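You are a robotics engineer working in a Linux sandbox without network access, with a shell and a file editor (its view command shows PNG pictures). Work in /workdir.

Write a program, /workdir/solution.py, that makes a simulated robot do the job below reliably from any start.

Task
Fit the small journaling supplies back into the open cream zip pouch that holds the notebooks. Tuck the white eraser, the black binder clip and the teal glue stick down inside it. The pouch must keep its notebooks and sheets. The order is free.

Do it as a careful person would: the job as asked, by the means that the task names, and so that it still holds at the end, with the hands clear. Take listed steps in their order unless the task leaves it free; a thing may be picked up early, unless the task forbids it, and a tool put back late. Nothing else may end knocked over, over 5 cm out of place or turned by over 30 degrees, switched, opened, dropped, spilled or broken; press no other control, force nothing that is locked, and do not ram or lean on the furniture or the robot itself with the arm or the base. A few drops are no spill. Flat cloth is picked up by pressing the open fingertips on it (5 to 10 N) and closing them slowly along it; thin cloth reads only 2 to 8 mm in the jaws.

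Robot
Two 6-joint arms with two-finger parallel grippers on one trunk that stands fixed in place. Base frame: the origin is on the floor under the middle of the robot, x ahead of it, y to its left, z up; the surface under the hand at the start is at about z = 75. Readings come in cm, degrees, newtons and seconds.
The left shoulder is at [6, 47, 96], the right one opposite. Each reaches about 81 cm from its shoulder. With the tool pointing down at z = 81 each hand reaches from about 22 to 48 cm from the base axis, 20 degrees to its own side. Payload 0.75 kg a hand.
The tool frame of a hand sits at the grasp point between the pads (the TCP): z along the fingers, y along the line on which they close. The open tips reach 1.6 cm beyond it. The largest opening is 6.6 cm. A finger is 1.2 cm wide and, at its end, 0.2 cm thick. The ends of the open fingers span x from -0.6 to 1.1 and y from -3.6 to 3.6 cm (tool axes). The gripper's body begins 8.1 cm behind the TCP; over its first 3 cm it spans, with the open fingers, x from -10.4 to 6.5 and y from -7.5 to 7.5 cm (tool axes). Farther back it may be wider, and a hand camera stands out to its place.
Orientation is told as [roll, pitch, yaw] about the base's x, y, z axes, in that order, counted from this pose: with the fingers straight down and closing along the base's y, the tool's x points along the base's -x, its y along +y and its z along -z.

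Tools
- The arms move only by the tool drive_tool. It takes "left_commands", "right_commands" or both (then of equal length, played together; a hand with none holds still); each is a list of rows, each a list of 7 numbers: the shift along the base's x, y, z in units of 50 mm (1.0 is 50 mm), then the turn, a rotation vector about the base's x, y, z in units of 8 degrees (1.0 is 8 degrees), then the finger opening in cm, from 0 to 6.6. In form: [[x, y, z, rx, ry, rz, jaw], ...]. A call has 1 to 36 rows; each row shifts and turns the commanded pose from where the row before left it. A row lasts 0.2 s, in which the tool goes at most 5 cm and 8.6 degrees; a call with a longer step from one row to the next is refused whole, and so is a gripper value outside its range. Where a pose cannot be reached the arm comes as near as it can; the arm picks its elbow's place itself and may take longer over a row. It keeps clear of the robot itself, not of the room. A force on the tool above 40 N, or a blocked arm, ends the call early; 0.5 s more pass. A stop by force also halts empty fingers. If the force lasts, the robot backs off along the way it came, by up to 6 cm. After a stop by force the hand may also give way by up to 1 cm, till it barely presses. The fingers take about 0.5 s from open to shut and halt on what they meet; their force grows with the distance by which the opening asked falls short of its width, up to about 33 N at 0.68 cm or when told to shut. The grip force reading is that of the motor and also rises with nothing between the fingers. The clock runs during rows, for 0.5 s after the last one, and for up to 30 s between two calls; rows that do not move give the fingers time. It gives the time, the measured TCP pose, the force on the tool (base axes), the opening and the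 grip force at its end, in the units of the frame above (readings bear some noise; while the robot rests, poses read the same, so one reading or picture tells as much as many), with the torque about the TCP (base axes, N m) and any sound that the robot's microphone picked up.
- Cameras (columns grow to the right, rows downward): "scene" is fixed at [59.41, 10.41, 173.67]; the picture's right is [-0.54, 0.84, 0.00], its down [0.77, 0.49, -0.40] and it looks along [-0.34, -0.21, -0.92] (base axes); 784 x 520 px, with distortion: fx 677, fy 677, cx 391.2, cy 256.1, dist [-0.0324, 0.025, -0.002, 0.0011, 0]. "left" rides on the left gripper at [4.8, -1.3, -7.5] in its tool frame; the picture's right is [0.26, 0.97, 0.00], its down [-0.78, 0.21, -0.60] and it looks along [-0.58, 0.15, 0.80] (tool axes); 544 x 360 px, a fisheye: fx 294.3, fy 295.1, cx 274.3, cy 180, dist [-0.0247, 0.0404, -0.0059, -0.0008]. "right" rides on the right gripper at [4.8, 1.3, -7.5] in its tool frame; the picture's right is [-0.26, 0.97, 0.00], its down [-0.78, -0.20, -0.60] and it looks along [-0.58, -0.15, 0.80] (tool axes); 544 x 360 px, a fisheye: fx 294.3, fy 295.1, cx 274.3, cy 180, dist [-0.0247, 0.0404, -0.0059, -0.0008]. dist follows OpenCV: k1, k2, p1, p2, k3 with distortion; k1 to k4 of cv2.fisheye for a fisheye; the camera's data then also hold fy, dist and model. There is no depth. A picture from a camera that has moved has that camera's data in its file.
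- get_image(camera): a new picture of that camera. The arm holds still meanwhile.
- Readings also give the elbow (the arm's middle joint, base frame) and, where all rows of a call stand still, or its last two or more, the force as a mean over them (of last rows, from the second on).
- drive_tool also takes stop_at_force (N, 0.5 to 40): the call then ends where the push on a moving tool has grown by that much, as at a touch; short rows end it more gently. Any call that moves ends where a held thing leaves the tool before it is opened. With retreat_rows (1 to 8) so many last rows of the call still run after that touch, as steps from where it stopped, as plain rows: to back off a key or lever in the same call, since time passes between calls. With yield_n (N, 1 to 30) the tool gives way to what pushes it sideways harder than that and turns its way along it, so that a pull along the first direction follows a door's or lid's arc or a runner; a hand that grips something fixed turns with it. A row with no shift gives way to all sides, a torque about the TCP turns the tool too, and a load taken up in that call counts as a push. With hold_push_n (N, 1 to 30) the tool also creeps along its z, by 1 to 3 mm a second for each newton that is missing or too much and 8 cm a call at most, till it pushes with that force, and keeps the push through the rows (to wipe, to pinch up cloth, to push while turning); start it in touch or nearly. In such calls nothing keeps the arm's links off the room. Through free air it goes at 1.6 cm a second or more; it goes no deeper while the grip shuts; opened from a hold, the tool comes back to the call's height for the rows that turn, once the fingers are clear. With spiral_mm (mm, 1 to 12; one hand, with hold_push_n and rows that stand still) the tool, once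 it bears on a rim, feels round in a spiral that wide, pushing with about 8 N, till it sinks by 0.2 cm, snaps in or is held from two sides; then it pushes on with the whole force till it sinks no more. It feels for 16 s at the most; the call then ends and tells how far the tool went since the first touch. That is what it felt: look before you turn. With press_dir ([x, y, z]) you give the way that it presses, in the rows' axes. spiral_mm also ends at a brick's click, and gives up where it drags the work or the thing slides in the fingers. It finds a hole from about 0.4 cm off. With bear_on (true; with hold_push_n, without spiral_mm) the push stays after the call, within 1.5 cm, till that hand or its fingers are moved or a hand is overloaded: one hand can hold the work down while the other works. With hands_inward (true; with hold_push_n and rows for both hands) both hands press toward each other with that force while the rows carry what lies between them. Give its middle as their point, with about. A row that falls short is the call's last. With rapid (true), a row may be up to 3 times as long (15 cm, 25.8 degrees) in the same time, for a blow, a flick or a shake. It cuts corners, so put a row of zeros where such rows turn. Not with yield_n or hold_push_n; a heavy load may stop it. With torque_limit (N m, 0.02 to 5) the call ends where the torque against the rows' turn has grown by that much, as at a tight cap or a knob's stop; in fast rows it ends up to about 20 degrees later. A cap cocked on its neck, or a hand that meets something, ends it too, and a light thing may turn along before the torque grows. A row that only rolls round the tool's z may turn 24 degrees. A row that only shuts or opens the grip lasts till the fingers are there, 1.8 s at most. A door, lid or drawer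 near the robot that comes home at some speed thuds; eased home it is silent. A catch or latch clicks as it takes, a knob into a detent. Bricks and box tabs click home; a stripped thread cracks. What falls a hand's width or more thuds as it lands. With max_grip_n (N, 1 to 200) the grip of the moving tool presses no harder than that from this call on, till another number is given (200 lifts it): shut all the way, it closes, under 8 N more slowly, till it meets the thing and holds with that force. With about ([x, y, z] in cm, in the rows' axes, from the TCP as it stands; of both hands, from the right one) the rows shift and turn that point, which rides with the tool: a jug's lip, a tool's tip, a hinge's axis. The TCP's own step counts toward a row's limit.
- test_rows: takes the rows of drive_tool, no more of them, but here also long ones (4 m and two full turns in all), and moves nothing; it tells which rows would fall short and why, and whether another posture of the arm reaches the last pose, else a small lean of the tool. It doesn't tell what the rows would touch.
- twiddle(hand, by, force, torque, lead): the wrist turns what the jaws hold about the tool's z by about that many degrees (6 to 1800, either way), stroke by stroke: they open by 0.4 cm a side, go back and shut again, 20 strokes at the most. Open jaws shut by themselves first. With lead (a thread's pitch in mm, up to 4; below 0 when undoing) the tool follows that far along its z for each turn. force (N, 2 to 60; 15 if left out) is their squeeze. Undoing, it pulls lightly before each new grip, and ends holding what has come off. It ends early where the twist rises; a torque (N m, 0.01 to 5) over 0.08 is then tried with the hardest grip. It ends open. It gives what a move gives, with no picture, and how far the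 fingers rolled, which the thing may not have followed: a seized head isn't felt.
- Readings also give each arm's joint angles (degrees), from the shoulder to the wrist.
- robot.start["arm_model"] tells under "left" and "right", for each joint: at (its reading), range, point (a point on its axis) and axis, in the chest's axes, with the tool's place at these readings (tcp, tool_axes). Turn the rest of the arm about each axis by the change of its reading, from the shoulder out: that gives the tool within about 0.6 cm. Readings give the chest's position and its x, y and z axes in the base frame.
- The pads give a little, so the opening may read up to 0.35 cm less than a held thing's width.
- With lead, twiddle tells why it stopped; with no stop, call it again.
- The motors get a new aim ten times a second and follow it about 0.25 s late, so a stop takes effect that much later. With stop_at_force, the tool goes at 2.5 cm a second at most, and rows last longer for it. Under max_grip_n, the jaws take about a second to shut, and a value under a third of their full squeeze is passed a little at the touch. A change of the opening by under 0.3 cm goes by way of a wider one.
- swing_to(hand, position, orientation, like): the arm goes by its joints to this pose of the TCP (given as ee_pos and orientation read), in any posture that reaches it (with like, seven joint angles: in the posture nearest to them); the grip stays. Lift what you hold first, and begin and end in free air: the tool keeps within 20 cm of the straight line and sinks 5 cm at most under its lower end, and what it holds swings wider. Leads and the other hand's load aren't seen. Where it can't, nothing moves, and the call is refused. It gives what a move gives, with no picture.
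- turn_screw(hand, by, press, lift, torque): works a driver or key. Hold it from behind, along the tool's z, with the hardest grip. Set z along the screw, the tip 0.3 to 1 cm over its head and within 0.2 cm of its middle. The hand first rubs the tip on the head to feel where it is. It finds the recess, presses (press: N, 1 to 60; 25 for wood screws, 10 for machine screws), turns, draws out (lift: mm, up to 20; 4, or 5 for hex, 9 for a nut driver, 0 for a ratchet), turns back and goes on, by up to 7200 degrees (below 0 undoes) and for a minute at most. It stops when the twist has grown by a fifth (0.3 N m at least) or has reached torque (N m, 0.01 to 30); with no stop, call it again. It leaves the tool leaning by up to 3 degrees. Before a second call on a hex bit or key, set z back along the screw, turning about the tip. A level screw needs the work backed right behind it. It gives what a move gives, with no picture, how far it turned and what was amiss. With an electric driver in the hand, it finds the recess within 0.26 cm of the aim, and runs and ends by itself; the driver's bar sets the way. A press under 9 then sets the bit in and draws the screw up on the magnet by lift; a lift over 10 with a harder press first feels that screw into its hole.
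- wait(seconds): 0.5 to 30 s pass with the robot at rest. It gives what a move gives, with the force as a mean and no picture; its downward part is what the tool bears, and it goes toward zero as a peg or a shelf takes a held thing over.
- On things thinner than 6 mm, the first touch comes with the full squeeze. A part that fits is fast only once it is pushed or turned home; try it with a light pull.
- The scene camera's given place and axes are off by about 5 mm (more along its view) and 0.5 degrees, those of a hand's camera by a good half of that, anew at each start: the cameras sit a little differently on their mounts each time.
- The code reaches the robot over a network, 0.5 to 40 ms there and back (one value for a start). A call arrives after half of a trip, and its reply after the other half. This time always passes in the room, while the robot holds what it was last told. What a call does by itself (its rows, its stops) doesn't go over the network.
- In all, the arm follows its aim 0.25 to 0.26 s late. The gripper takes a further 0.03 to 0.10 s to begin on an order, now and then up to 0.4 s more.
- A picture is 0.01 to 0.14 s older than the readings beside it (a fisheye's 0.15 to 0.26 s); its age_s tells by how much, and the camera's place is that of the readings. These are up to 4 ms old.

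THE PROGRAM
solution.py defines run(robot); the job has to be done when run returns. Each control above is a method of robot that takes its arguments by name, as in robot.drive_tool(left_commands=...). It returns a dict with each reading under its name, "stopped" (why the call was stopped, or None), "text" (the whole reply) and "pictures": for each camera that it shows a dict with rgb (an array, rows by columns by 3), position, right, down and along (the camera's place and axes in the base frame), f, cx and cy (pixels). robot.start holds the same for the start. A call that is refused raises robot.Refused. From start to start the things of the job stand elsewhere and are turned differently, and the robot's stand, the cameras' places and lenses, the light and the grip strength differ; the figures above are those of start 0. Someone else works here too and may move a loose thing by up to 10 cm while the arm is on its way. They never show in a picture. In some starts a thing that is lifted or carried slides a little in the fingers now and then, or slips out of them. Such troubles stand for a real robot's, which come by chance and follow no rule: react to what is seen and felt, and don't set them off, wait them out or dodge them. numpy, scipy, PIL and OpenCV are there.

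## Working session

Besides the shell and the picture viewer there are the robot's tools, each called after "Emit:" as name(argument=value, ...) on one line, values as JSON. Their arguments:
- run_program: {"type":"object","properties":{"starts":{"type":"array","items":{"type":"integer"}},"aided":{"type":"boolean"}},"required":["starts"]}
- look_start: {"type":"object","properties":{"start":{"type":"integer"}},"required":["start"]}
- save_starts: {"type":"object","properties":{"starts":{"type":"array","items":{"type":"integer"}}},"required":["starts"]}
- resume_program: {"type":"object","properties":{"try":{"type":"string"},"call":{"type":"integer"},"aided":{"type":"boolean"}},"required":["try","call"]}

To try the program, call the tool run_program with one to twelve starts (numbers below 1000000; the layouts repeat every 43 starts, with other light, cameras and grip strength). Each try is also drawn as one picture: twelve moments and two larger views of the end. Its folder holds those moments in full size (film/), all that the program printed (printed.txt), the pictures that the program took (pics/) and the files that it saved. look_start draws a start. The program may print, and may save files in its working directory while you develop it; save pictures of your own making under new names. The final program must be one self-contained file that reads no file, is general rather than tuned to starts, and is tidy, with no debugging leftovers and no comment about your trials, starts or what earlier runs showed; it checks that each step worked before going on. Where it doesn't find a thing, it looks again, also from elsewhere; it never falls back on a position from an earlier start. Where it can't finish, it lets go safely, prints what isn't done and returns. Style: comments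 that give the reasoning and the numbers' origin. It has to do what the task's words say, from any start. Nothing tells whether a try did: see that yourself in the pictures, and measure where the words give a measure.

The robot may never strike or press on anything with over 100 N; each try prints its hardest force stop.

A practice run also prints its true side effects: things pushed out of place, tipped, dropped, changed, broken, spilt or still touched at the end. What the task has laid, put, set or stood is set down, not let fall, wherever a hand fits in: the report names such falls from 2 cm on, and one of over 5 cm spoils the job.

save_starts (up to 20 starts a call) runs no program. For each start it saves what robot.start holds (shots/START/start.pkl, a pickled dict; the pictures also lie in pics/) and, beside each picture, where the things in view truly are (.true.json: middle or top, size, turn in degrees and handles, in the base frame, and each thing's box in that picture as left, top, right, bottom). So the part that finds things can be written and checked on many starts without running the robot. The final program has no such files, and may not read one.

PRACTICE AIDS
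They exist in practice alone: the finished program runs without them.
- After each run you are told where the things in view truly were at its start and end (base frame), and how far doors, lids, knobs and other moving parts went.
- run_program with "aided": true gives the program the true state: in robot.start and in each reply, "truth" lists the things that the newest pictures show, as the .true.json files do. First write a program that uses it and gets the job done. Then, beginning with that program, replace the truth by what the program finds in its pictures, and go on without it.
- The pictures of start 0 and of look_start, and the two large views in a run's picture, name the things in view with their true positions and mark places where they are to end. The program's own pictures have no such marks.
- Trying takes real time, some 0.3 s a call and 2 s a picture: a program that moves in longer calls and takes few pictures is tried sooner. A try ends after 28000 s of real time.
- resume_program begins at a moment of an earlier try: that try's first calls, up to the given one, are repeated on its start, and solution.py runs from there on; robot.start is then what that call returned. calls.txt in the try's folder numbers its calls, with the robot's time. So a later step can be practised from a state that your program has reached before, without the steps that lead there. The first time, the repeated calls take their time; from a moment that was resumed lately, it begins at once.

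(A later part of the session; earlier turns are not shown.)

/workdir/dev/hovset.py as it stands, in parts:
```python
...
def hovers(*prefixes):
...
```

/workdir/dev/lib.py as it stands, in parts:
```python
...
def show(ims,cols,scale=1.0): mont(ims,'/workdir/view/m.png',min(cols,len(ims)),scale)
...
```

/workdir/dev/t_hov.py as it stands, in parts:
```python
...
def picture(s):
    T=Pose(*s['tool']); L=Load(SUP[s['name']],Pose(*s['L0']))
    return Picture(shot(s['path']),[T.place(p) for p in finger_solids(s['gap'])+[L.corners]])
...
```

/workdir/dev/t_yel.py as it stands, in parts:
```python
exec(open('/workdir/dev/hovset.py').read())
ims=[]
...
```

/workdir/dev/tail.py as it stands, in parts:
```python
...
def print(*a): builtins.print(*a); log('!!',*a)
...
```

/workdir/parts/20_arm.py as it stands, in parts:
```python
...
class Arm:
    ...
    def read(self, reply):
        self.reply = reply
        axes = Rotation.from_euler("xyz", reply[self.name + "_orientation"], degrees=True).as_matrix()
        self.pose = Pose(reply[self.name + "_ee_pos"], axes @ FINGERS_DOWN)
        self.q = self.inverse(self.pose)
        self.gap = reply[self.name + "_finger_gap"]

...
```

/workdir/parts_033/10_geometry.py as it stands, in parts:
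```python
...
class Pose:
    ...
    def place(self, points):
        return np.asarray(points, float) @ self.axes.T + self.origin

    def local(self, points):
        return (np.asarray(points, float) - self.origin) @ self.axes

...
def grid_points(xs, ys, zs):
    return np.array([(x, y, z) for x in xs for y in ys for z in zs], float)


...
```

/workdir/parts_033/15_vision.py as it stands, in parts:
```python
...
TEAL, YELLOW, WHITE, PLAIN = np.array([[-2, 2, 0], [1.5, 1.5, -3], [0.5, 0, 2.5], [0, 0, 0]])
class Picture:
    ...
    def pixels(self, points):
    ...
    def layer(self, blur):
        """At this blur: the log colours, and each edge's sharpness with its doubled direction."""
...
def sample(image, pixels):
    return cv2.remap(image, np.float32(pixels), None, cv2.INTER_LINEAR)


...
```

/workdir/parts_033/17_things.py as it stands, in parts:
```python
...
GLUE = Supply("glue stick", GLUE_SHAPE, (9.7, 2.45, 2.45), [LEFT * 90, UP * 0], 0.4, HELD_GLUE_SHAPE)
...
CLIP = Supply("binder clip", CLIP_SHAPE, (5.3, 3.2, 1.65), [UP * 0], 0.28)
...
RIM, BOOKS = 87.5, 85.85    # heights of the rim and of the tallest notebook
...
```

View /workdir/view/m.png

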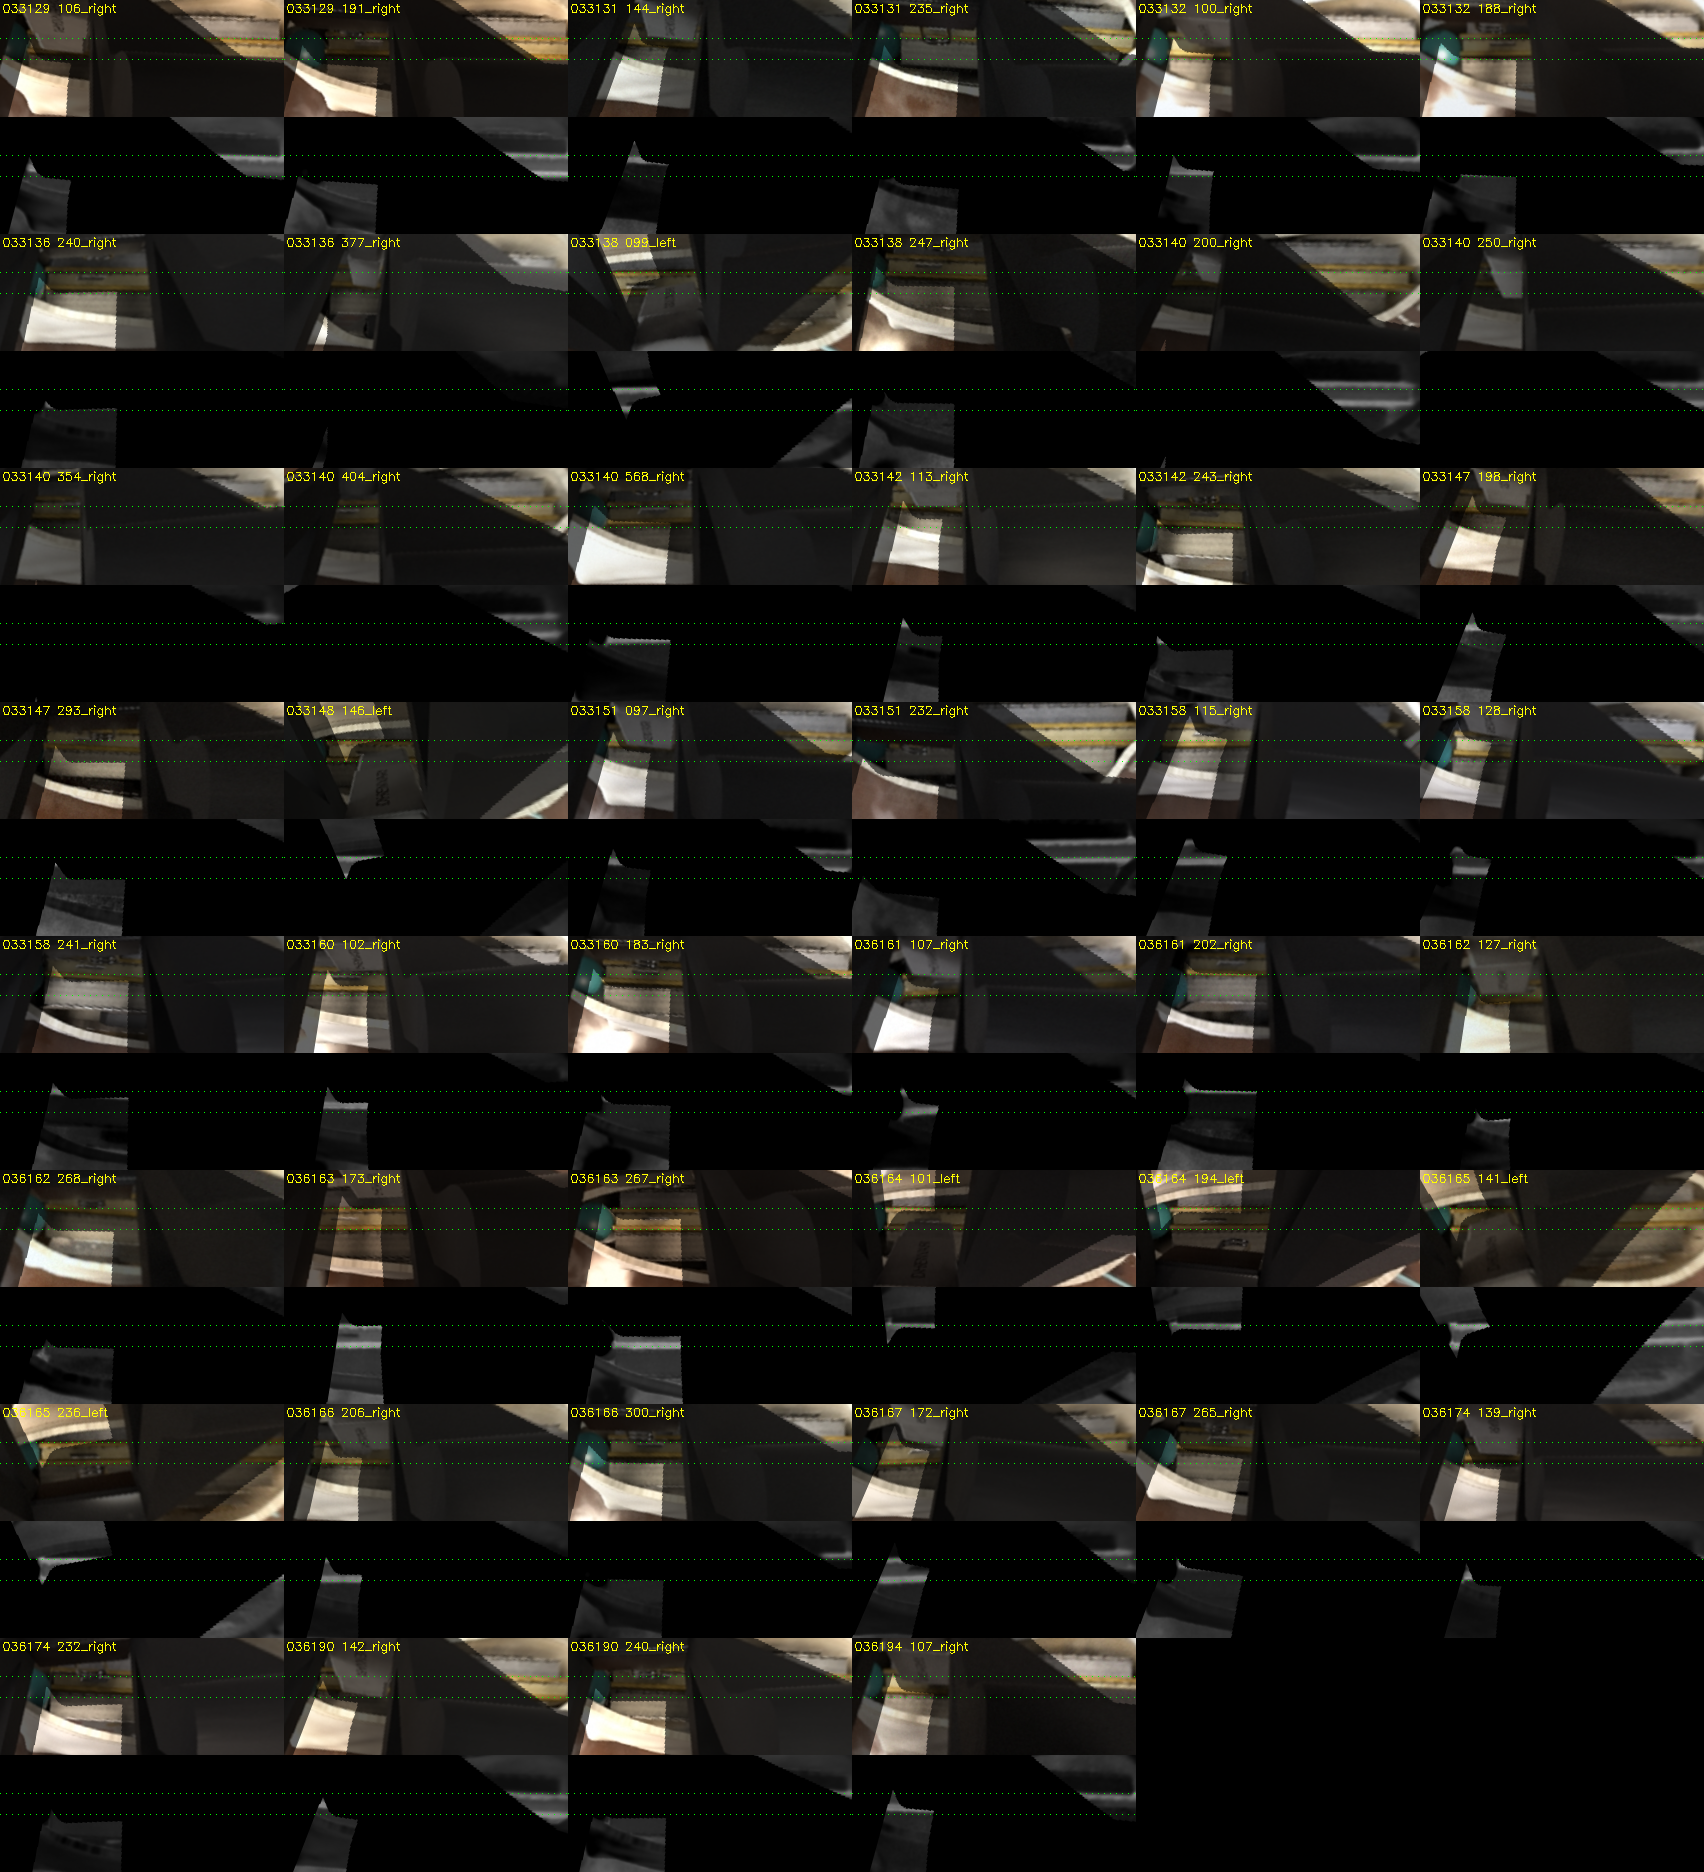

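```bash
cd /workdir && cat > dev/t_yel2.py <<'E'
exec(open('/workdir/dev/hovset.py').read())
COVERS=-0.45,0.6
def on_covers(picture,pouch,dbg=None):
    ys=np.arange(-60,61)/20
    strip=grid_points(np.arange(-7.5,-2,0.1),ys,[BOOKS-RIM]).reshape(-1,len(ys),3)
    yellow=sample(picture.layer(0.8)[0],picture.pixels(pouch.place(strip)))@YELLOW
    ridge=yellow-cv2.morphologyEx(yellow,cv2.MORPH_OPEN,np.ones((1,13)))
    seen=cv2.blur(np.clip(ridge-0.3,0,0.6),(3,1)).mean(0)/0.6
    near,far=COVERS if pouch.local(picture.camera.origin)[1]<0 else COVERS[::-1]
    shifts=np.arange(-40,41)/20
    merit=np.interp(near+shifts,ys,seen)+0.7*np.interp(far+shifts,ys,seen)
    dbg.update(ridge=ridge,merit=merit,seen=seen)
    return shifts[merit.argmax()],merit.max()
ims=[];E=[]
for h in hovers(*sys.argv[1:]):
    if h['sup'] is GLUE: continue
    d={}; P=h['P']; s,m=on_covers(P,h['pose'],d)
    b=h['pose'].local(h['load'].origin); t=h['true']
    other=np.where(np.abs(np.arange(-40,41)/20-s)>0.5,d['merit'],0).max()
    txt=''
    if t is not None:
        # both at the true height, along the line of sight
        ray=b-h['pose'].local(P.camera.origin); b=b+ray*(t[2]-b[2])/ray[2]; e=t[1]-2*t[3]-b[1]; E.append((e,e+s,h['sup'] is CLIP,'left' in h['k'])); txt=f'err {e:.2f} -> {e+s:.2f}  u {t[0]-b[0]:.1f}'
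    print(h['run'],h['k'],h['sup'].name[:2],f'q{h["q"]:.2f} shift {s:.2f} merit {m:.2f} next {other:.2f}',txt)
    g=grid_points(np.arange(-9,0,0.05),np.arange(3.5,-4,-0.05),[BOOKS-RIM]).reshape(180,-1,3).transpose(1,0,2)
    im=np.uint8(255*(sample(P.rgb,P.pixels(h['pose'].place(g)))[...,::-1]/255)**.7).copy()
    for v in COVERS: im[int((3.5-v-s)/0.05),::5]=(255,0,0); im[int((3.5-v)/0.05),:15]=(0,255,0)
    cv2.putText(im,h['run'][:3]+h['run'][9:]+' '+h['k'],(2,12),0,.4,(0,255,255)); ims.append(im)
show(ims,9)
E=np.array(E); E=E[~np.isnan(E[:,0])]
for c in (0,1):
  for l in (0,1):
    x=E[(E[:,2]==c)&(E[:,3]==l)][:,:2]; print('clip' if c else 'eraser','left' if l else 'right',len(x),x.mean(0).round(2),x.std(0).round(2))
E
python dev/t_yel2.py 036 034 027 033 028
```

```text
027_start34 141_right er q0.34 shift 0.10 merit 1.30 next 0.71 err 0.30 -> 0.40  u 0.5
027_start34 235_right bi q0.47 shift 0.35 merit 1.37 next 0.81 err 0.17 -> 0.52  u 0.3
027_start37 125_right er q0.33 shift 0.35 merit 0.88 next 0.58 err -0.56 -> -0.21  u 0.4
027_start37 218_right bi q0.27 shift 0.45 merit 1.18 next 0.64 err -0.74 -> -0.29  u 0.4
027_start39 116_right er q0.23 shift 0.30 merit 0.94 next 0.58 err 0.36 -> 0.66  u 0.4
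027_start39 248_right bi q0.39 shift 0.80 merit 1.05 next 0.55 err -0.54 -> 0.26  u -0.2
027_start40 146_right er q0.11 shift 1.00 merit 1.30 next 0.69 err -0.08 -> 0.92  u 1.3
027_start40 157_right er q0.16 shift 1.00 merit 1.08 next 0.61 err 0.35 -> 1.35  u -0.1
027_start40 255_right bi q0.16 shift 0.05 merit 1.59 next 0.85 err 0.71 -> 0.76  u 0.5
027_start44 226_right bi q0.35 shift 0.05 merit 1.37 next 0.76 err 0.05 -> 0.10  u -0.5
027_start48 117_right er q0.22 shift 0.05 merit 1.16 next 0.67 err 0.48 -> 0.53  u -1.6
027_start48 242_right bi q0.35 shift 0.10 merit 1.01 next 0.62 err 0.01 -> 0.11  u -1.9
027_start69 132_left er q0.42 shift -0.05 merit 0.71 next 0.55 err -0.04 -> -0.09  u 0.2
027_start69 281_left bi q0.44 shift 0.10 merit 1.09 next 0.73 err -0.41 -> -0.31  u 0.2
027_start71 141_left er q0.14 shift 0.05 merit 1.12 next 0.63 err -0.50 -> -0.45  u 0.8
027_start71 281_left bi q0.39 shift 0.10 merit 1.46 next 0.89 err -0.10 -> 0.00  u -0.2
028_start100 131_right er q0.48 shift 0.30 merit 0.59 next 0.41 
028_start100 215_right bi q0.51 shift 0.65 merit 1.00 next 0.53 
028_start103 134_right er q0.27 shift 0.05 merit 0.96 next 0.55 
028_start103 305_right bi q0.30 shift 0.35 merit 1.33 next 0.76 
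028_start109 131_right er q0.26 shift 0.05 merit 1.01 next 0.60 
028_start109 213_right bi q0.45 shift 0.30 merit 1.27 next 0.72 
028_start115 336_right er q0.28 shift 1.05 merit 1.54 next 0.67 
028_start121 088_left er q0.33 shift -0.10 merit 0.61 next 0.38 
028_start121 187_left bi q0.36 shift 0.10 merit 1.41 next 0.85 
028_start127 244_left er q0.46 shift -0.65 merit 0.82 next 0.48 
028_start127 366_left bi q0.47 shift 0.35 merit 1.33 next 0.80 
028_start128 154_right er q0.22 shift 0.05 merit 1.36 next 0.65 
028_start128 236_right bi q0.48 shift 0.35 merit 1.27 next 0.63 
028_start87 164_right er q0.25 shift 0.05 merit 0.96 next 0.54 
028_start87 244_right bi q0.31 shift 0.85 merit 0.94 next 0.49 
028_start88 229_right bi q0.27 shift 0.05 merit 1.38 next 0.80 
028_start90 121_right er q0.32 shift 0.05 merit 1.12 next 0.54 
028_start90 238_right bi q0.40 shift 0.55 merit 1.44 next 0.81 
028_start94 137_right er q0.36 shift 0.10 merit 0.90 next 0.53 
028_start94 249_right bi q0.36 shift 0.70 merit 1.21 next 0.64 
028_start98 090_right er q0.26 shift 0.10 merit 1.07 next 0.63 
028_start98 206_right bi q0.33 shift 0.60 merit 0.78 next 0.55 
033_start129 106_right er q0.43 shift 0.25 merit 0.59 next 0.41 
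033_start129 191_right bi q0.46 shift 0.40 merit 0.94 next 0.50 
033_start131 144_right er q0.19 shift 0.90 merit 0.82 next 0.49 
033_start131 235_right bi q0.41 shift 1.30 merit 0.52 next 0.36 
033_start132 100_right er q0.48 shift 0.15 merit 0.60 next 0.42 
033_start132 188_right bi q0.49 shift 0.25 merit 1.08 next 0.58 
033_start136 240_right bi q0.21 shift 0.30 merit 1.27 next 0.71 
033_start136 377_right er q0.23 shift 0.40 merit 0.32 next 0.21 
033_start138 099_left er q0.40 shift 0.05 merit 1.02 next 0.57 
033_start138 247_right bi q0.31 shift 1.00 merit 1.34 next 0.65 
033_start140 200_right er q0.36 shift 0.50 merit 0.52 next 0.34 
033_start140 250_right er q0.35 shift 0.50 merit 0.24 next 0.15 
033_start140 354_right er q0.20 shift 0.60 merit 0.82 next 0.42 
033_start140 404_right er q0.29 shift 0.35 merit 0.79 next 0.43 
033_start140 568_right bi q0.37 shift 0.30 merit 1.35 next 0.76 
033_start142 113_right er q0.27 shift 1.05 merit 0.75 next 0.52 
033_start142 243_right bi q0.27 shift 0.15 merit 1.31 next 0.68 
033_start147 198_right er q0.22 shift 0.95 merit 0.95 next 0.59 
033_start147 293_right bi q0.43 shift 0.75 merit 0.94 next 0.55 
033_start148 146_left er q0.32 shift 0.05 merit 1.06 next 0.57 
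033_start151 097_right er q0.28 shift 0.85 merit 0.32 next 0.21 
033_start151 232_right bi q0.52 shift 0.95 merit 0.14 next 0.10 
033_start158 115_right er q0.12 shift 1.00 merit 1.26 next 0.68 
033_start158 128_right er q0.39 shift 0.45 merit 0.69 next 0.44 
033_start158 241_right bi q0.37 shift 1.10 merit 0.74 next 0.49 
033_start160 102_right er q0.35 shift 0.40 merit 0.95 next 0.57 
033_start160 183_right bi q0.45 shift 0.75 merit 1.08 next 0.61 
034_start151 099_right er q0.45 shift 0.40 merit 0.26 next 0.14 err 0.23 -> 0.63  u 0.5
034_start151 230_left bi q0.45 shift 0.10 merit 1.53 next 0.88 err 0.39 -> 0.49  u -0.5
036_start161 107_right er q0.29 shift 0.00 merit 0.63 next 0.39 err 0.49 -> 0.49  u -1.5
036_start161 202_right bi q0.33 shift 1.30 merit 1.19 next 0.51 err -1.45 -> -0.15  u -1.5
036_start162 127_right er q0.14 shift -0.40 merit 0.66 next 0.43 err 0.66 -> 0.26  u -1.6
036_start162 268_right bi q0.33 shift 1.05 merit 0.74 next 0.51 err -1.40 -> -0.35  u -0.9
036_start163 173_right er q0.20 shift 0.05 merit 1.46 next 0.81 err 0.07 -> 0.12  u 1.2
036_start163 267_right bi q0.47 shift 0.00 merit 1.29 next 0.75 err 0.46 -> 0.46  u -0.3
036_start164 101_left er q0.31 shift 0.10 merit 0.84 next 0.47 err -0.54 -> -0.44  u -0.1
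036_start164 194_left bi q0.42 shift 0.10 merit 1.22 next 0.84 err -0.01 -> 0.09  u 0.2
036_start165 141_left er q0.57 shift 0.05 merit 0.81 next 0.48 err 0.04 -> 0.09  u -0.1
036_start165 236_left bi q0.56 shift 0.05 merit 1.43 next 0.83 err 0.07 -> 0.12  u -0.5
036_start166 206_right er q0.29 shift 0.05 merit 1.02 next 0.59 err 0.01 -> 0.06  u 0.4
036_start166 300_right bi q0.42 shift 0.45 merit 1.08 next 0.57 err -0.56 -> -0.11  u -0.3
036_start167 172_right er q0.30 shift 0.05 merit 0.95 next 0.46 err 0.22 -> 0.27  u 0.5
036_start167 265_right bi q0.35 shift 0.80 merit 1.03 next 0.56 err -1.02 -> -0.22  u -0.4
036_start174 139_right er q0.28 shift 0.25 merit 0.64 next 0.43 err -0.07 -> 0.18  u -0.7
036_start174 232_right bi q0.22 shift 0.45 merit 0.88 next 0.49 err -0.41 -> 0.04  u -1.1
036_start190 142_right er q0.44 shift 0.50 merit 0.31 next 0.18 err -0.31 -> 0.19  u 0.4
036_start190 240_right bi q0.42 shift 0.55 merit 0.91 next 0.56 err -0.90 -> -0.35  u -0.5
036_start194 107_right er q0.43 shift 0.25 merit 0.71 next 0.49 err -0.11 -> 0.14  u 0.2
eraser right 15 [0.14 0.4 ] [0.32 0.37]
eraser left 4 [-0.26 -0.22] [0.26 0.23]
clip right 13 [-0.43  0.06] [0.65 0.34]
clip left 5 [-0.01  0.08] [0.26 0.26]
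```

View /workdir/view/m.png

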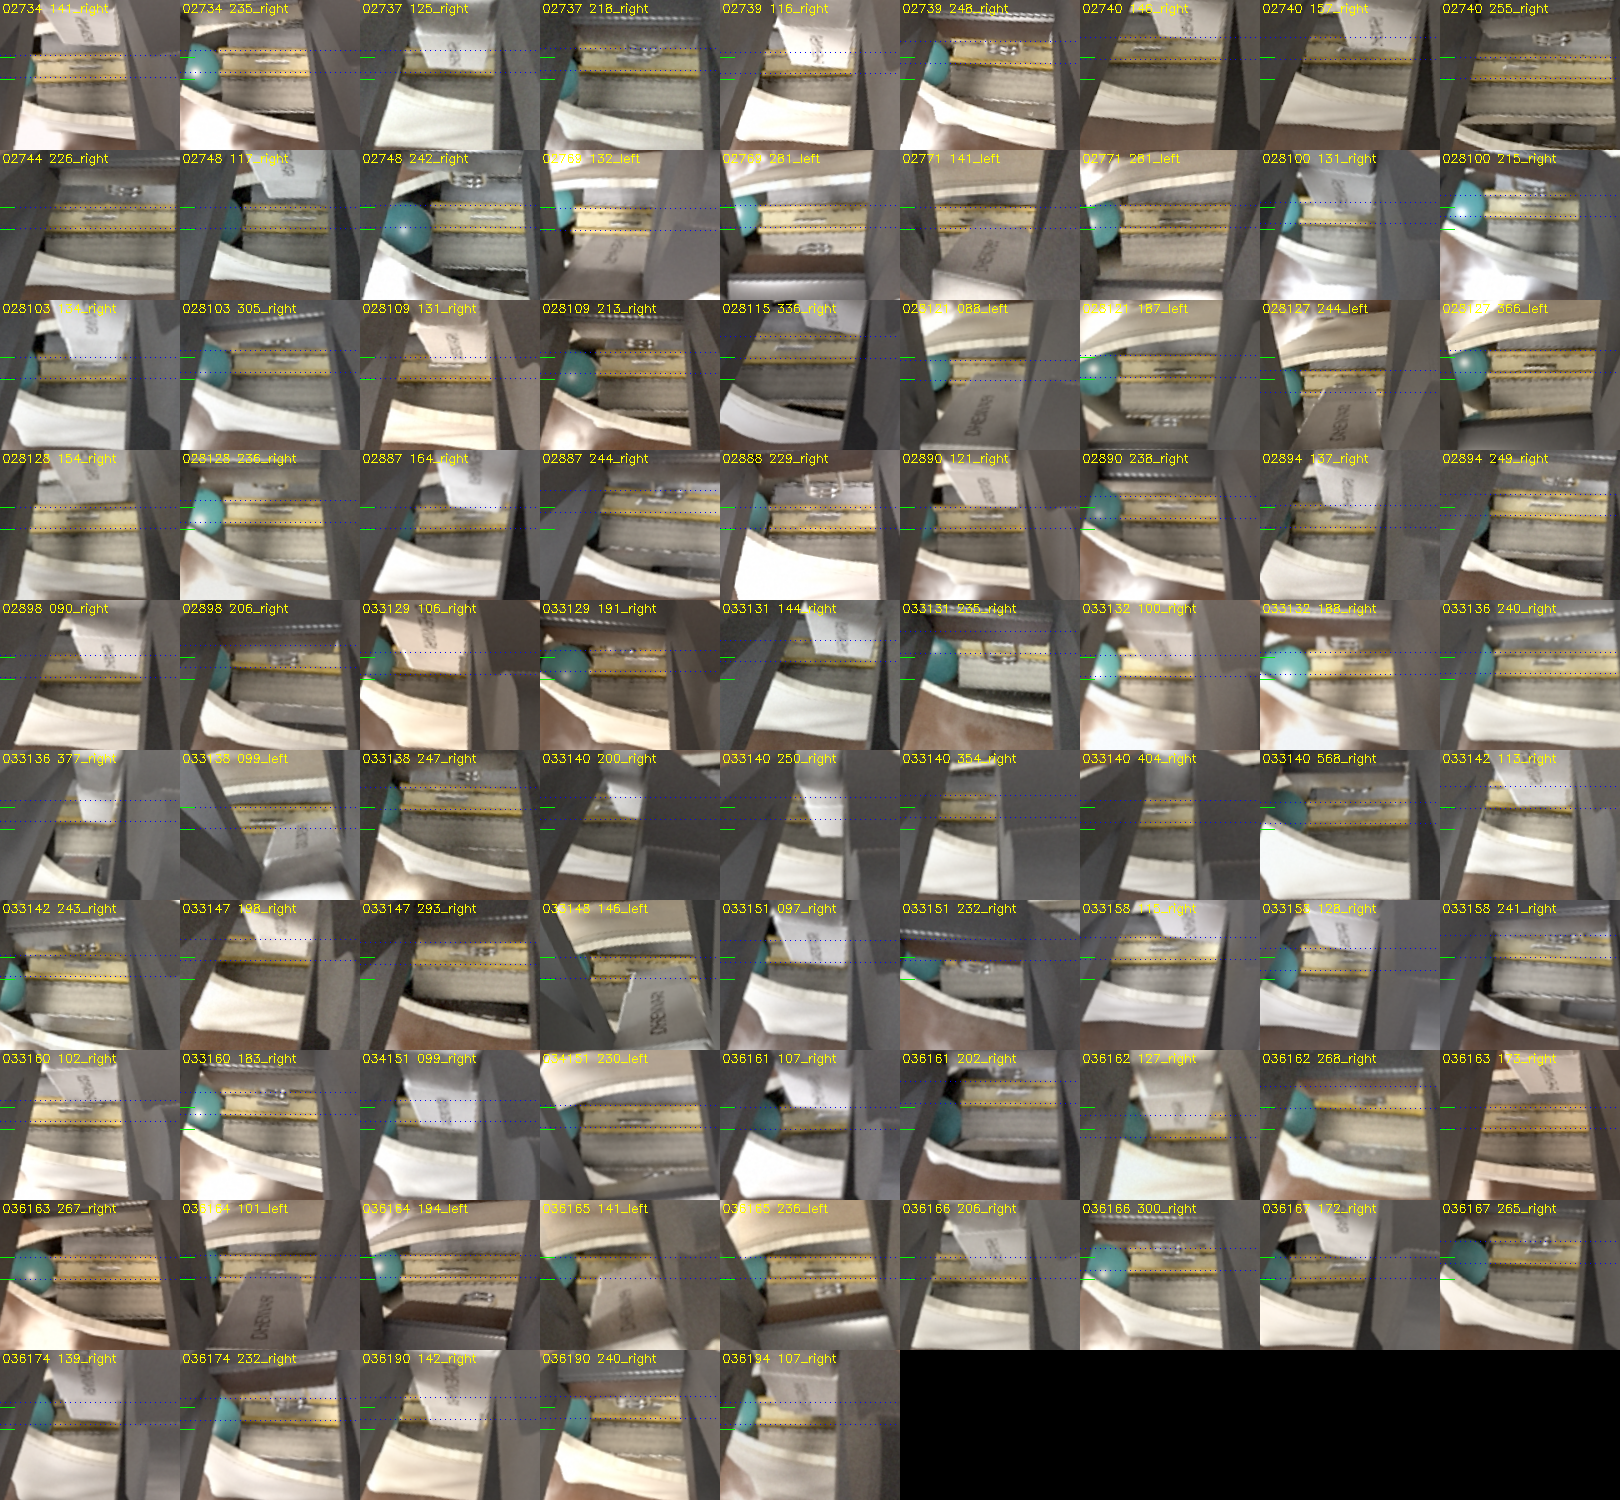

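```bash
cd /workdir && ls runs/033_start129 runs/033_start129/film | head -40; cat dev/touches.py; for r in 027 036; do python dev/touches.py bi $r | cut -c1-400 | sed 's/.* F \([^ ]* \)F /F \1/' ; done; grep -h END runs/027_*/log.txt | grep "bi\[" | cut -c1-200
```

```text
runs/033_start129:
calls.txt
film
film.png
log.txt
pics
printed.txt
rec.pkl
solution.py

runs/033_start129/film:
00_0s.png
01_18s.png
02_45s.png
03_73s.png
04_93s.png
05_111s.png
06_142s.png
07_177s.png
08_212s.png
09_256s.png
10_316s.png
11_345s.png
import glob,re,sys
for run in sorted(sum((glob.glob(f'/workdir/runs/{p}_*') for p in sys.argv[2:]),[])):
    it=None; out=[]
    for l in open(run+'/log.txt'):
        if l.startswith('=='): it=l.split()[1][:2]
        if it!=sys.argv[1]: continue
        if l.startswith('tuck'): out.append('\n     '+l.split()[1][0]+' '+re.search(r'foot\[.*?\]',l).group(0).replace('  ',' ')); on=True
        elif 'believed' in l and out:
            f=[float(x) for x in re.search(r'foot\[(.*?)\]',l).group(1).split()]
            t=re.search(r'\| \w\w\[(.*?)\] t(\S+) \[(.*?)\]',l)
            out.append(f'{f[1]:.1f}/{f[2]:.1f}'+(f'({float(t.group(1).split()[1]):.1f}/{t.group(3).split(",")[0]})' if t else ''))
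        elif l.strip().startswith('sink') and out: out.append({'True':'F','False':'H','poke':'P'}[l.split()[1]])
        elif l.startswith('!!') and 'All' not in l and out: out.append(l.strip()[:40])
    print(run.split('/')[-1],' '.join(out))
027_start34 
F -3.1/85.2(-3.2/85.0) -2.9/83.4(-3.1/83.2) P -2.7/85.3(-3.4/76.6) F -3.0/83.1(-3.4/74.5)
027_start37 
F -3.1/85.0(-3.7/84.6) -2.9/83.0(-3.5/82.5) P -2.7/85.1(-3.4/74.8) F -3.0/82.9(-3.4/74.7)
027_start39 
F -2.7/83.8(-3.8/84.1) -2.6/82.1(-3.6/82.3) P -2.5/84.2(-3.3/80.0) F -2.7/82.0(-3.3/80.0)
027_start40 
F -3.1/85.0(-2.8/84.6) -2.9/83.0(-2.7/82.6) P -2.9/84.9(-3.3/74.7) F -3.0/82.8(-3.3/74.7)
027_start44 
F -3.2/85.4(-3.4/84.4) -3.0/83.4(-3.2/82.4) P -2.9/85.7(-3.3/74.8) F -3.1/83.1(-3.3/74.8)
027_start48 
F -3.4/86.5(-2.9/85.3) -3.3/84.1(-3.0/82.9) P -3.4/86.0(-3.3/74.7) F -3.5/83.9(-3.3/74.7)
027_start69 
F -2.6/84.7(-2.6/84.8) -2.8/82.6(-2.8/82.7) P -2.9/84.7(-2.9/79.3) F -2.6/82.4(-3.2/79.3)
027_start71 
F -2.7/84.6(-2.2/84.4) -3.0/82.0(-2.5/81.8) P -3.0/83.9(-2.8/78.0) F -2.9/81.8(-2.8/77.9)
036_start161 
F -2.8/84.2(-4.5/84.0) -2.3/82.2(-4.1/82.0) P -1.9/84.5(-3.1/74.3) H -2.3/82.6(-3.1/74.3)
036_start162 
F -2.7/83.6(-4.3/83.6) -2.1/81.7(-3.9/81.6) P -2.0/83.9(-3.2/78.2) F -2.1/81.5(-3.3/77.9)
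036_start163 
F -3.3/84.4(-2.9/84.4) -2.9/83.0(-2.4/82.9) P -2.7/84.9(-3.3/77.8) F -2.8/82.9(-3.3/77.8)
036_start164 
F -2.9/84.6(-2.8/84.6) -2.4/82.4(-2.4/82.3) P -2.5/84.6(-2.7/81.4) F -2.1/81.7(-2.7/75.6)
036_start165 
F -2.6/84.8(-2.2/84.5) -2.4/82.8(-2.0/82.5) P -2.2/84.6(-2.6/78.9) H -2.1/82.7(-2.7/78.7)
036_start166 
F -2.7/84.0(-3.6/84.5) -2.1/81.4(-3.0/81.8) P -2.1/83.2(-3.1/81.4) H -2.3/81.3(-3.4/80.7)
036_start167 
F -2.7/84.0(-3.8/83.9) -2.4/81.9(-3.4/81.8) P -2.2/84.4(-3.0/76.8) F -2.3/82.0(-3.0/76.8)
036_start174 
F -3.0/83.9(-3.7/83.7) -2.1/82.4(-2.9/82.2) P -1.9/84.8(-3.3/75.0) F -2.0/82.5(-3.4/75.0)
036_start190 
F -2.9/84.5(-4.1/84.2) -2.3/82.6(-3.5/82.3) P -2.1/85.3(-3.4/81.0) F -2.2/82.7(-3.6/79.4)
036_start194 
  END gl[-8.   0.3 80.8] t1 [75.9, 85.7] | er[-22.3  16.7  75.6] t0 [75.0, 76.2] | bi[-30.8 -15.7  75.8] t0 [75.0, 76.7] [57.2, -5.5, 80.6]
  END gl[-8.1  0.1 80.8] t4 [75.9, 85.8] | er[ 4.7 -2.9 78.8] t90 [75.8, 81.9] | bi[-30.8 -15.7  75.8] t0 [75.0, 76.7] [57.2, -5.7, 80.6]
  END gl[-8.  -0.2 80.8] t7 [75.8, 85.9] | er[ 4.6 -2.9 78.1] t90 [75.4, 80.8] | bi[-0.6 -3.3 77.4] t88 [74.4, 80.4] [57.2, -5.8, 80.6]
  END gl[-7.9  0.2 81. ] t2 [76.1, 85.9] | er[-23.    1.2  75.6] t0 [75.0, 76.2] | bi[-21.3 -20.9  75.8] t0 [75.0, 76.7] [62.4, -5.5, 80.7]
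  END gl[-7.9 -0.7 81. ] t4 [76.0, 86.0] | er[ 4.8 -2.9 78.7] t91 [75.8, 81.6] | bi[-21.3 -20.9  75.8] t0 [75.0, 76.7] [62.3, -5.8, 80.6]
  END gl[-7.9 -0.6 81. ] t4 [76.0, 86.0] | er[ 4.8 -2.8 78.6] t90 [75.8, 81.5] | bi[-2.1 -3.4 77.8] t86 [74.8, 80.9] [62.3, -6.0, 80.6]
  END gl[-7.9  0.2 80.8] t1 [75.9, 85.6] | er[-22.7   1.7  75.6] t0 [75.0, 76.2] | bi[-15.8  -9.3  75.8] t0 [75.0, 76.7] [62.4, -0.6, 80.6]
  END gl[-7.9 -0.4 80.8] t6 [75.8, 85.8] | er[ 2.  -3.1 79.7] t90 [76.5, 82.8] | bi[-15.8  -9.3  75.8] t0 [75.0, 76.7] [62.3, -0.9, 80.6]
  END gl[-7.9 -0.6 80.9] t9 [75.8, 85.9] | bi[-1.4 -3.2 82.2] t90 [79.2, 85.3] [62.3, -1.0, 80.6]
  END gl[-7.9  0.3 81. ] t0 [76.2, 85.9] | er[-34.    4.1  75.6] t0 [75.0, 76.2] | bi[-30.  -24.1  75.8] t0 [75.0, 76.7] [67.3, -5.4, 80.7]
  END gl[-7.9 -0.3 80.8] t9 [75.7, 85.9] | er[ 1.  -3.  79.2] t93 [76.1, 82.3] | bi[-30.  -24.1  75.8] t0 [75.0, 76.7] [67.2, -5.9, 80.6]
  END gl[-7.9 -0.3 80.8] t10 [75.7, 85.9] | er[ 1.  -2.9 78.9] t91 [75.8, 82.1] | bi[-2.6 -3.2 77.8] t87 [74.7, 80.9] [67.2, -5.9, 80.6]
  END gl[-8.4 -0.  80.7] t2 [75.8, 85.6] | er[-45.9   3.5  75.6] t0 [75.0, 76.2] | bi[-26.6 -10.9  75.8] t0 [75.0, 76.7] [66.9, -5.5, 80.6]
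  END gl[-8.4 -0.7 80.8] t8 [75.8, 85.9] | bi[-2.7 -3.3 77.8] t88 [74.7, 80.9] [66.8, -5.9, 80.6]
  END gl[-8.4  0.2 80.8] t2 [75.9, 85.7] | er[-27.7   5.9  75.6] t0 [75.0, 76.2] | bi[-40.1 -15.8  75.8] t0 [75.0, 76.7] [66.9, -15.5, 80.6]
  END gl[-8.4 -0.  80.8] t5 [75.8, 85.8] | er[ 0.5 -2.9 79.3] t91 [76.1, 82.4] | bi[-40.1 -15.8  75.8] t0 [75.0, 76.7] [66.9, -15.7, 80.6]
  END gl[-8.4 -0.1 80.8] t6 [75.8, 85.9] | er[ 0.5 -2.9 79.3] t92 [76.1, 82.4] | bi[-4.1 -3.3 77.8] t85 [74.7, 80.9] [66.9, -15.8, 80.6]
  END gl[-8.3  0.5 80.8] t3 [75.8, 85.7] | er[-37.3  -6.2  75.6] t0 [75.0, 76.2] | bi[-29.  -36.   75.8] t0 [75.0, 76.7] [58.2, 29.4, 80.6]
  END gl[-8.3  0.5 80.8] t0 [76.0, 85.7] | er[ 5.1 -2.5 76.2] t90 [75.1, 77.3] | bi[-29.  -36.   75.8] t0 [75.0, 76.7] [58.3, 29.4, 80.6]
  END gl[-8.3  0.2 80.8] t2 [75.9, 85.7] | bi[-1.6 -3.1 82. ] t90 [79.3, 84.7] [58.4, 29.2, 80.6]
  END gl[-8.2 -0.1 80.9] t4 [76.0, 85.9] | er[-33.   -0.5  75.6] t0 [75.0, 76.2] | bi[-18.6 -10.5  75.8] t0 [75.0, 76.7] [57.1, 4.5, 80.6]
  END gl[-8.2 -0.1 81. ] t3 [76.1, 86.0] | er[ 0.5 -2.9 79.4] t90 [76.8, 81.9] | bi[-18.6 -10.5  75.8] t0 [75.0, 76.7] [57.1, 4.4, 80.6]
  END gl[-8.1 -0.4 81. ] t2 [76.0, 85.9] | bi[-2.8 -2.7 80.6] t85 [77.5, 83.6] [57.1, 4.3, 80.6]
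```

```bash
cd /workdir && sed "s/if h\['sup'\] is GLUE: continue/if h['sup'] is not GLUE: continue/" dev/t_yel2.py > /tmp/t3.py && python /tmp/t3.py 036 034 027 033 2>/dev/null | head -50
```

```text
027_start34 024_left gl q0.68 shift 0.15 merit 0.22 next 0.11 err 0.26 -> 0.41  u -0.0
027_start37 024_left gl q0.59 shift 0.05 merit 0.30 next 0.17 err 0.38 -> 0.43  u 0.4
027_start39 032_left gl q0.62 shift 0.20 merit 0.50 next 0.31 err 0.25 -> 0.45  u -0.1
027_start40 024_right gl q0.24 shift 0.20 merit 0.64 next 0.32 err 0.02 -> 0.22  u 0.1
027_start40 037_right gl q0.58 shift 0.05 merit 0.64 next 0.32 err 0.79 -> 0.84  u -0.2
027_start44 025_right gl q0.62 shift 0.10 merit 0.34 next 0.19 err 0.13 -> 0.23  u -0.7
027_start48 026_right gl q0.53 shift 0.05 merit 0.61 next 0.36 err 0.46 -> 0.51  u -1.0
027_start69 040_left gl q0.60 shift 0.10 merit 0.38 next 0.22 err -0.01 -> 0.09  u -0.2
027_start71 042_left gl q0.57 shift 0.00 merit 0.40 next 0.23 err -0.15 -> -0.15  u 0.3
033_start129 032_right gl q0.49 shift 0.20 merit 0.21 next 0.14 
033_start131 025_left gl q0.57 shift 0.15 merit 0.57 next 0.35 
033_start132 024_left gl q0.60 shift 0.30 merit 0.26 next 0.16 
033_start136 031_left gl q0.67 shift 0.15 merit 0.25 next 0.17 
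033_start138 024_left gl q0.68 shift 0.15 merit 0.54 next 0.32 
033_start140 040_left gl q0.64 shift 0.15 merit 0.45 next 0.25 
033_start142 026_right gl q0.58 shift 0.25 merit 0.16 next 0.08 
033_start147 025_left gl q0.22 shift -0.15 merit 0.53 next 0.29 
033_start147 033_left gl q0.38 shift 0.05 merit 0.77 next 0.45 
033_start148 024_left gl q0.53 shift 0.10 merit 0.91 next 0.51 
033_start151 026_right gl q0.59 shift 0.20 merit 0.11 next 0.07 
033_start158 025_right gl q0.19 shift 0.05 merit 0.73 next 0.43 
033_start158 038_right gl q0.38 shift 0.05 merit 0.47 next 0.27 
033_start160 028_left gl q0.64 shift 0.15 merit 0.44 next 0.29 
036_start161 024_right gl q0.66 shift 0.05 merit 0.04 next 0.03 err 0.19 -> 0.24  u -0.4
036_start162 029_right gl q0.34 shift -0.15 merit 0.41 next 0.26 err 0.34 -> 0.19  u -0.3
036_start163 025_left gl q0.63 shift 0.20 merit 0.37 next 0.24 err 0.10 -> 0.30  u -0.2
036_start164 023_left gl q0.54 shift 0.15 merit 0.69 next 0.44 err -0.14 -> 0.01  u -0.3
036_start165 024_left gl q0.65 shift 0.15 merit 0.20 next 0.13 err 0.41 -> 0.56  u 0.2
036_start166 041_left gl q0.56 shift 0.10 merit 0.40 next 0.21 err 0.15 -> 0.25  u 0.4
036_start167 053_right gl q0.39 shift 0.05 merit 0.35 next 0.18 err 0.12 -> 0.17  u -0.4
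036_start174 025_left gl q0.65 shift 0.30 merit 0.18 next 0.12 err 0.18 -> 0.48  u -0.6
036_start190 025_left gl q0.69 shift 0.05 merit 1.01 next 0.55 err -0.39 -> -0.34  u 0.0
036_start194 023_left gl q0.63 shift 0.15 merit 0.29 next 0.18 err 0.09 -> 0.24  u -0.2
eraser right 7 [0.29 0.34] [0.25 0.23]
eraser left 12 [0.09 0.23] [0.22 0.26]
clip right 0 [nan nan] [nan nan]
clip left 0 [nan nan] [nan nan]
```

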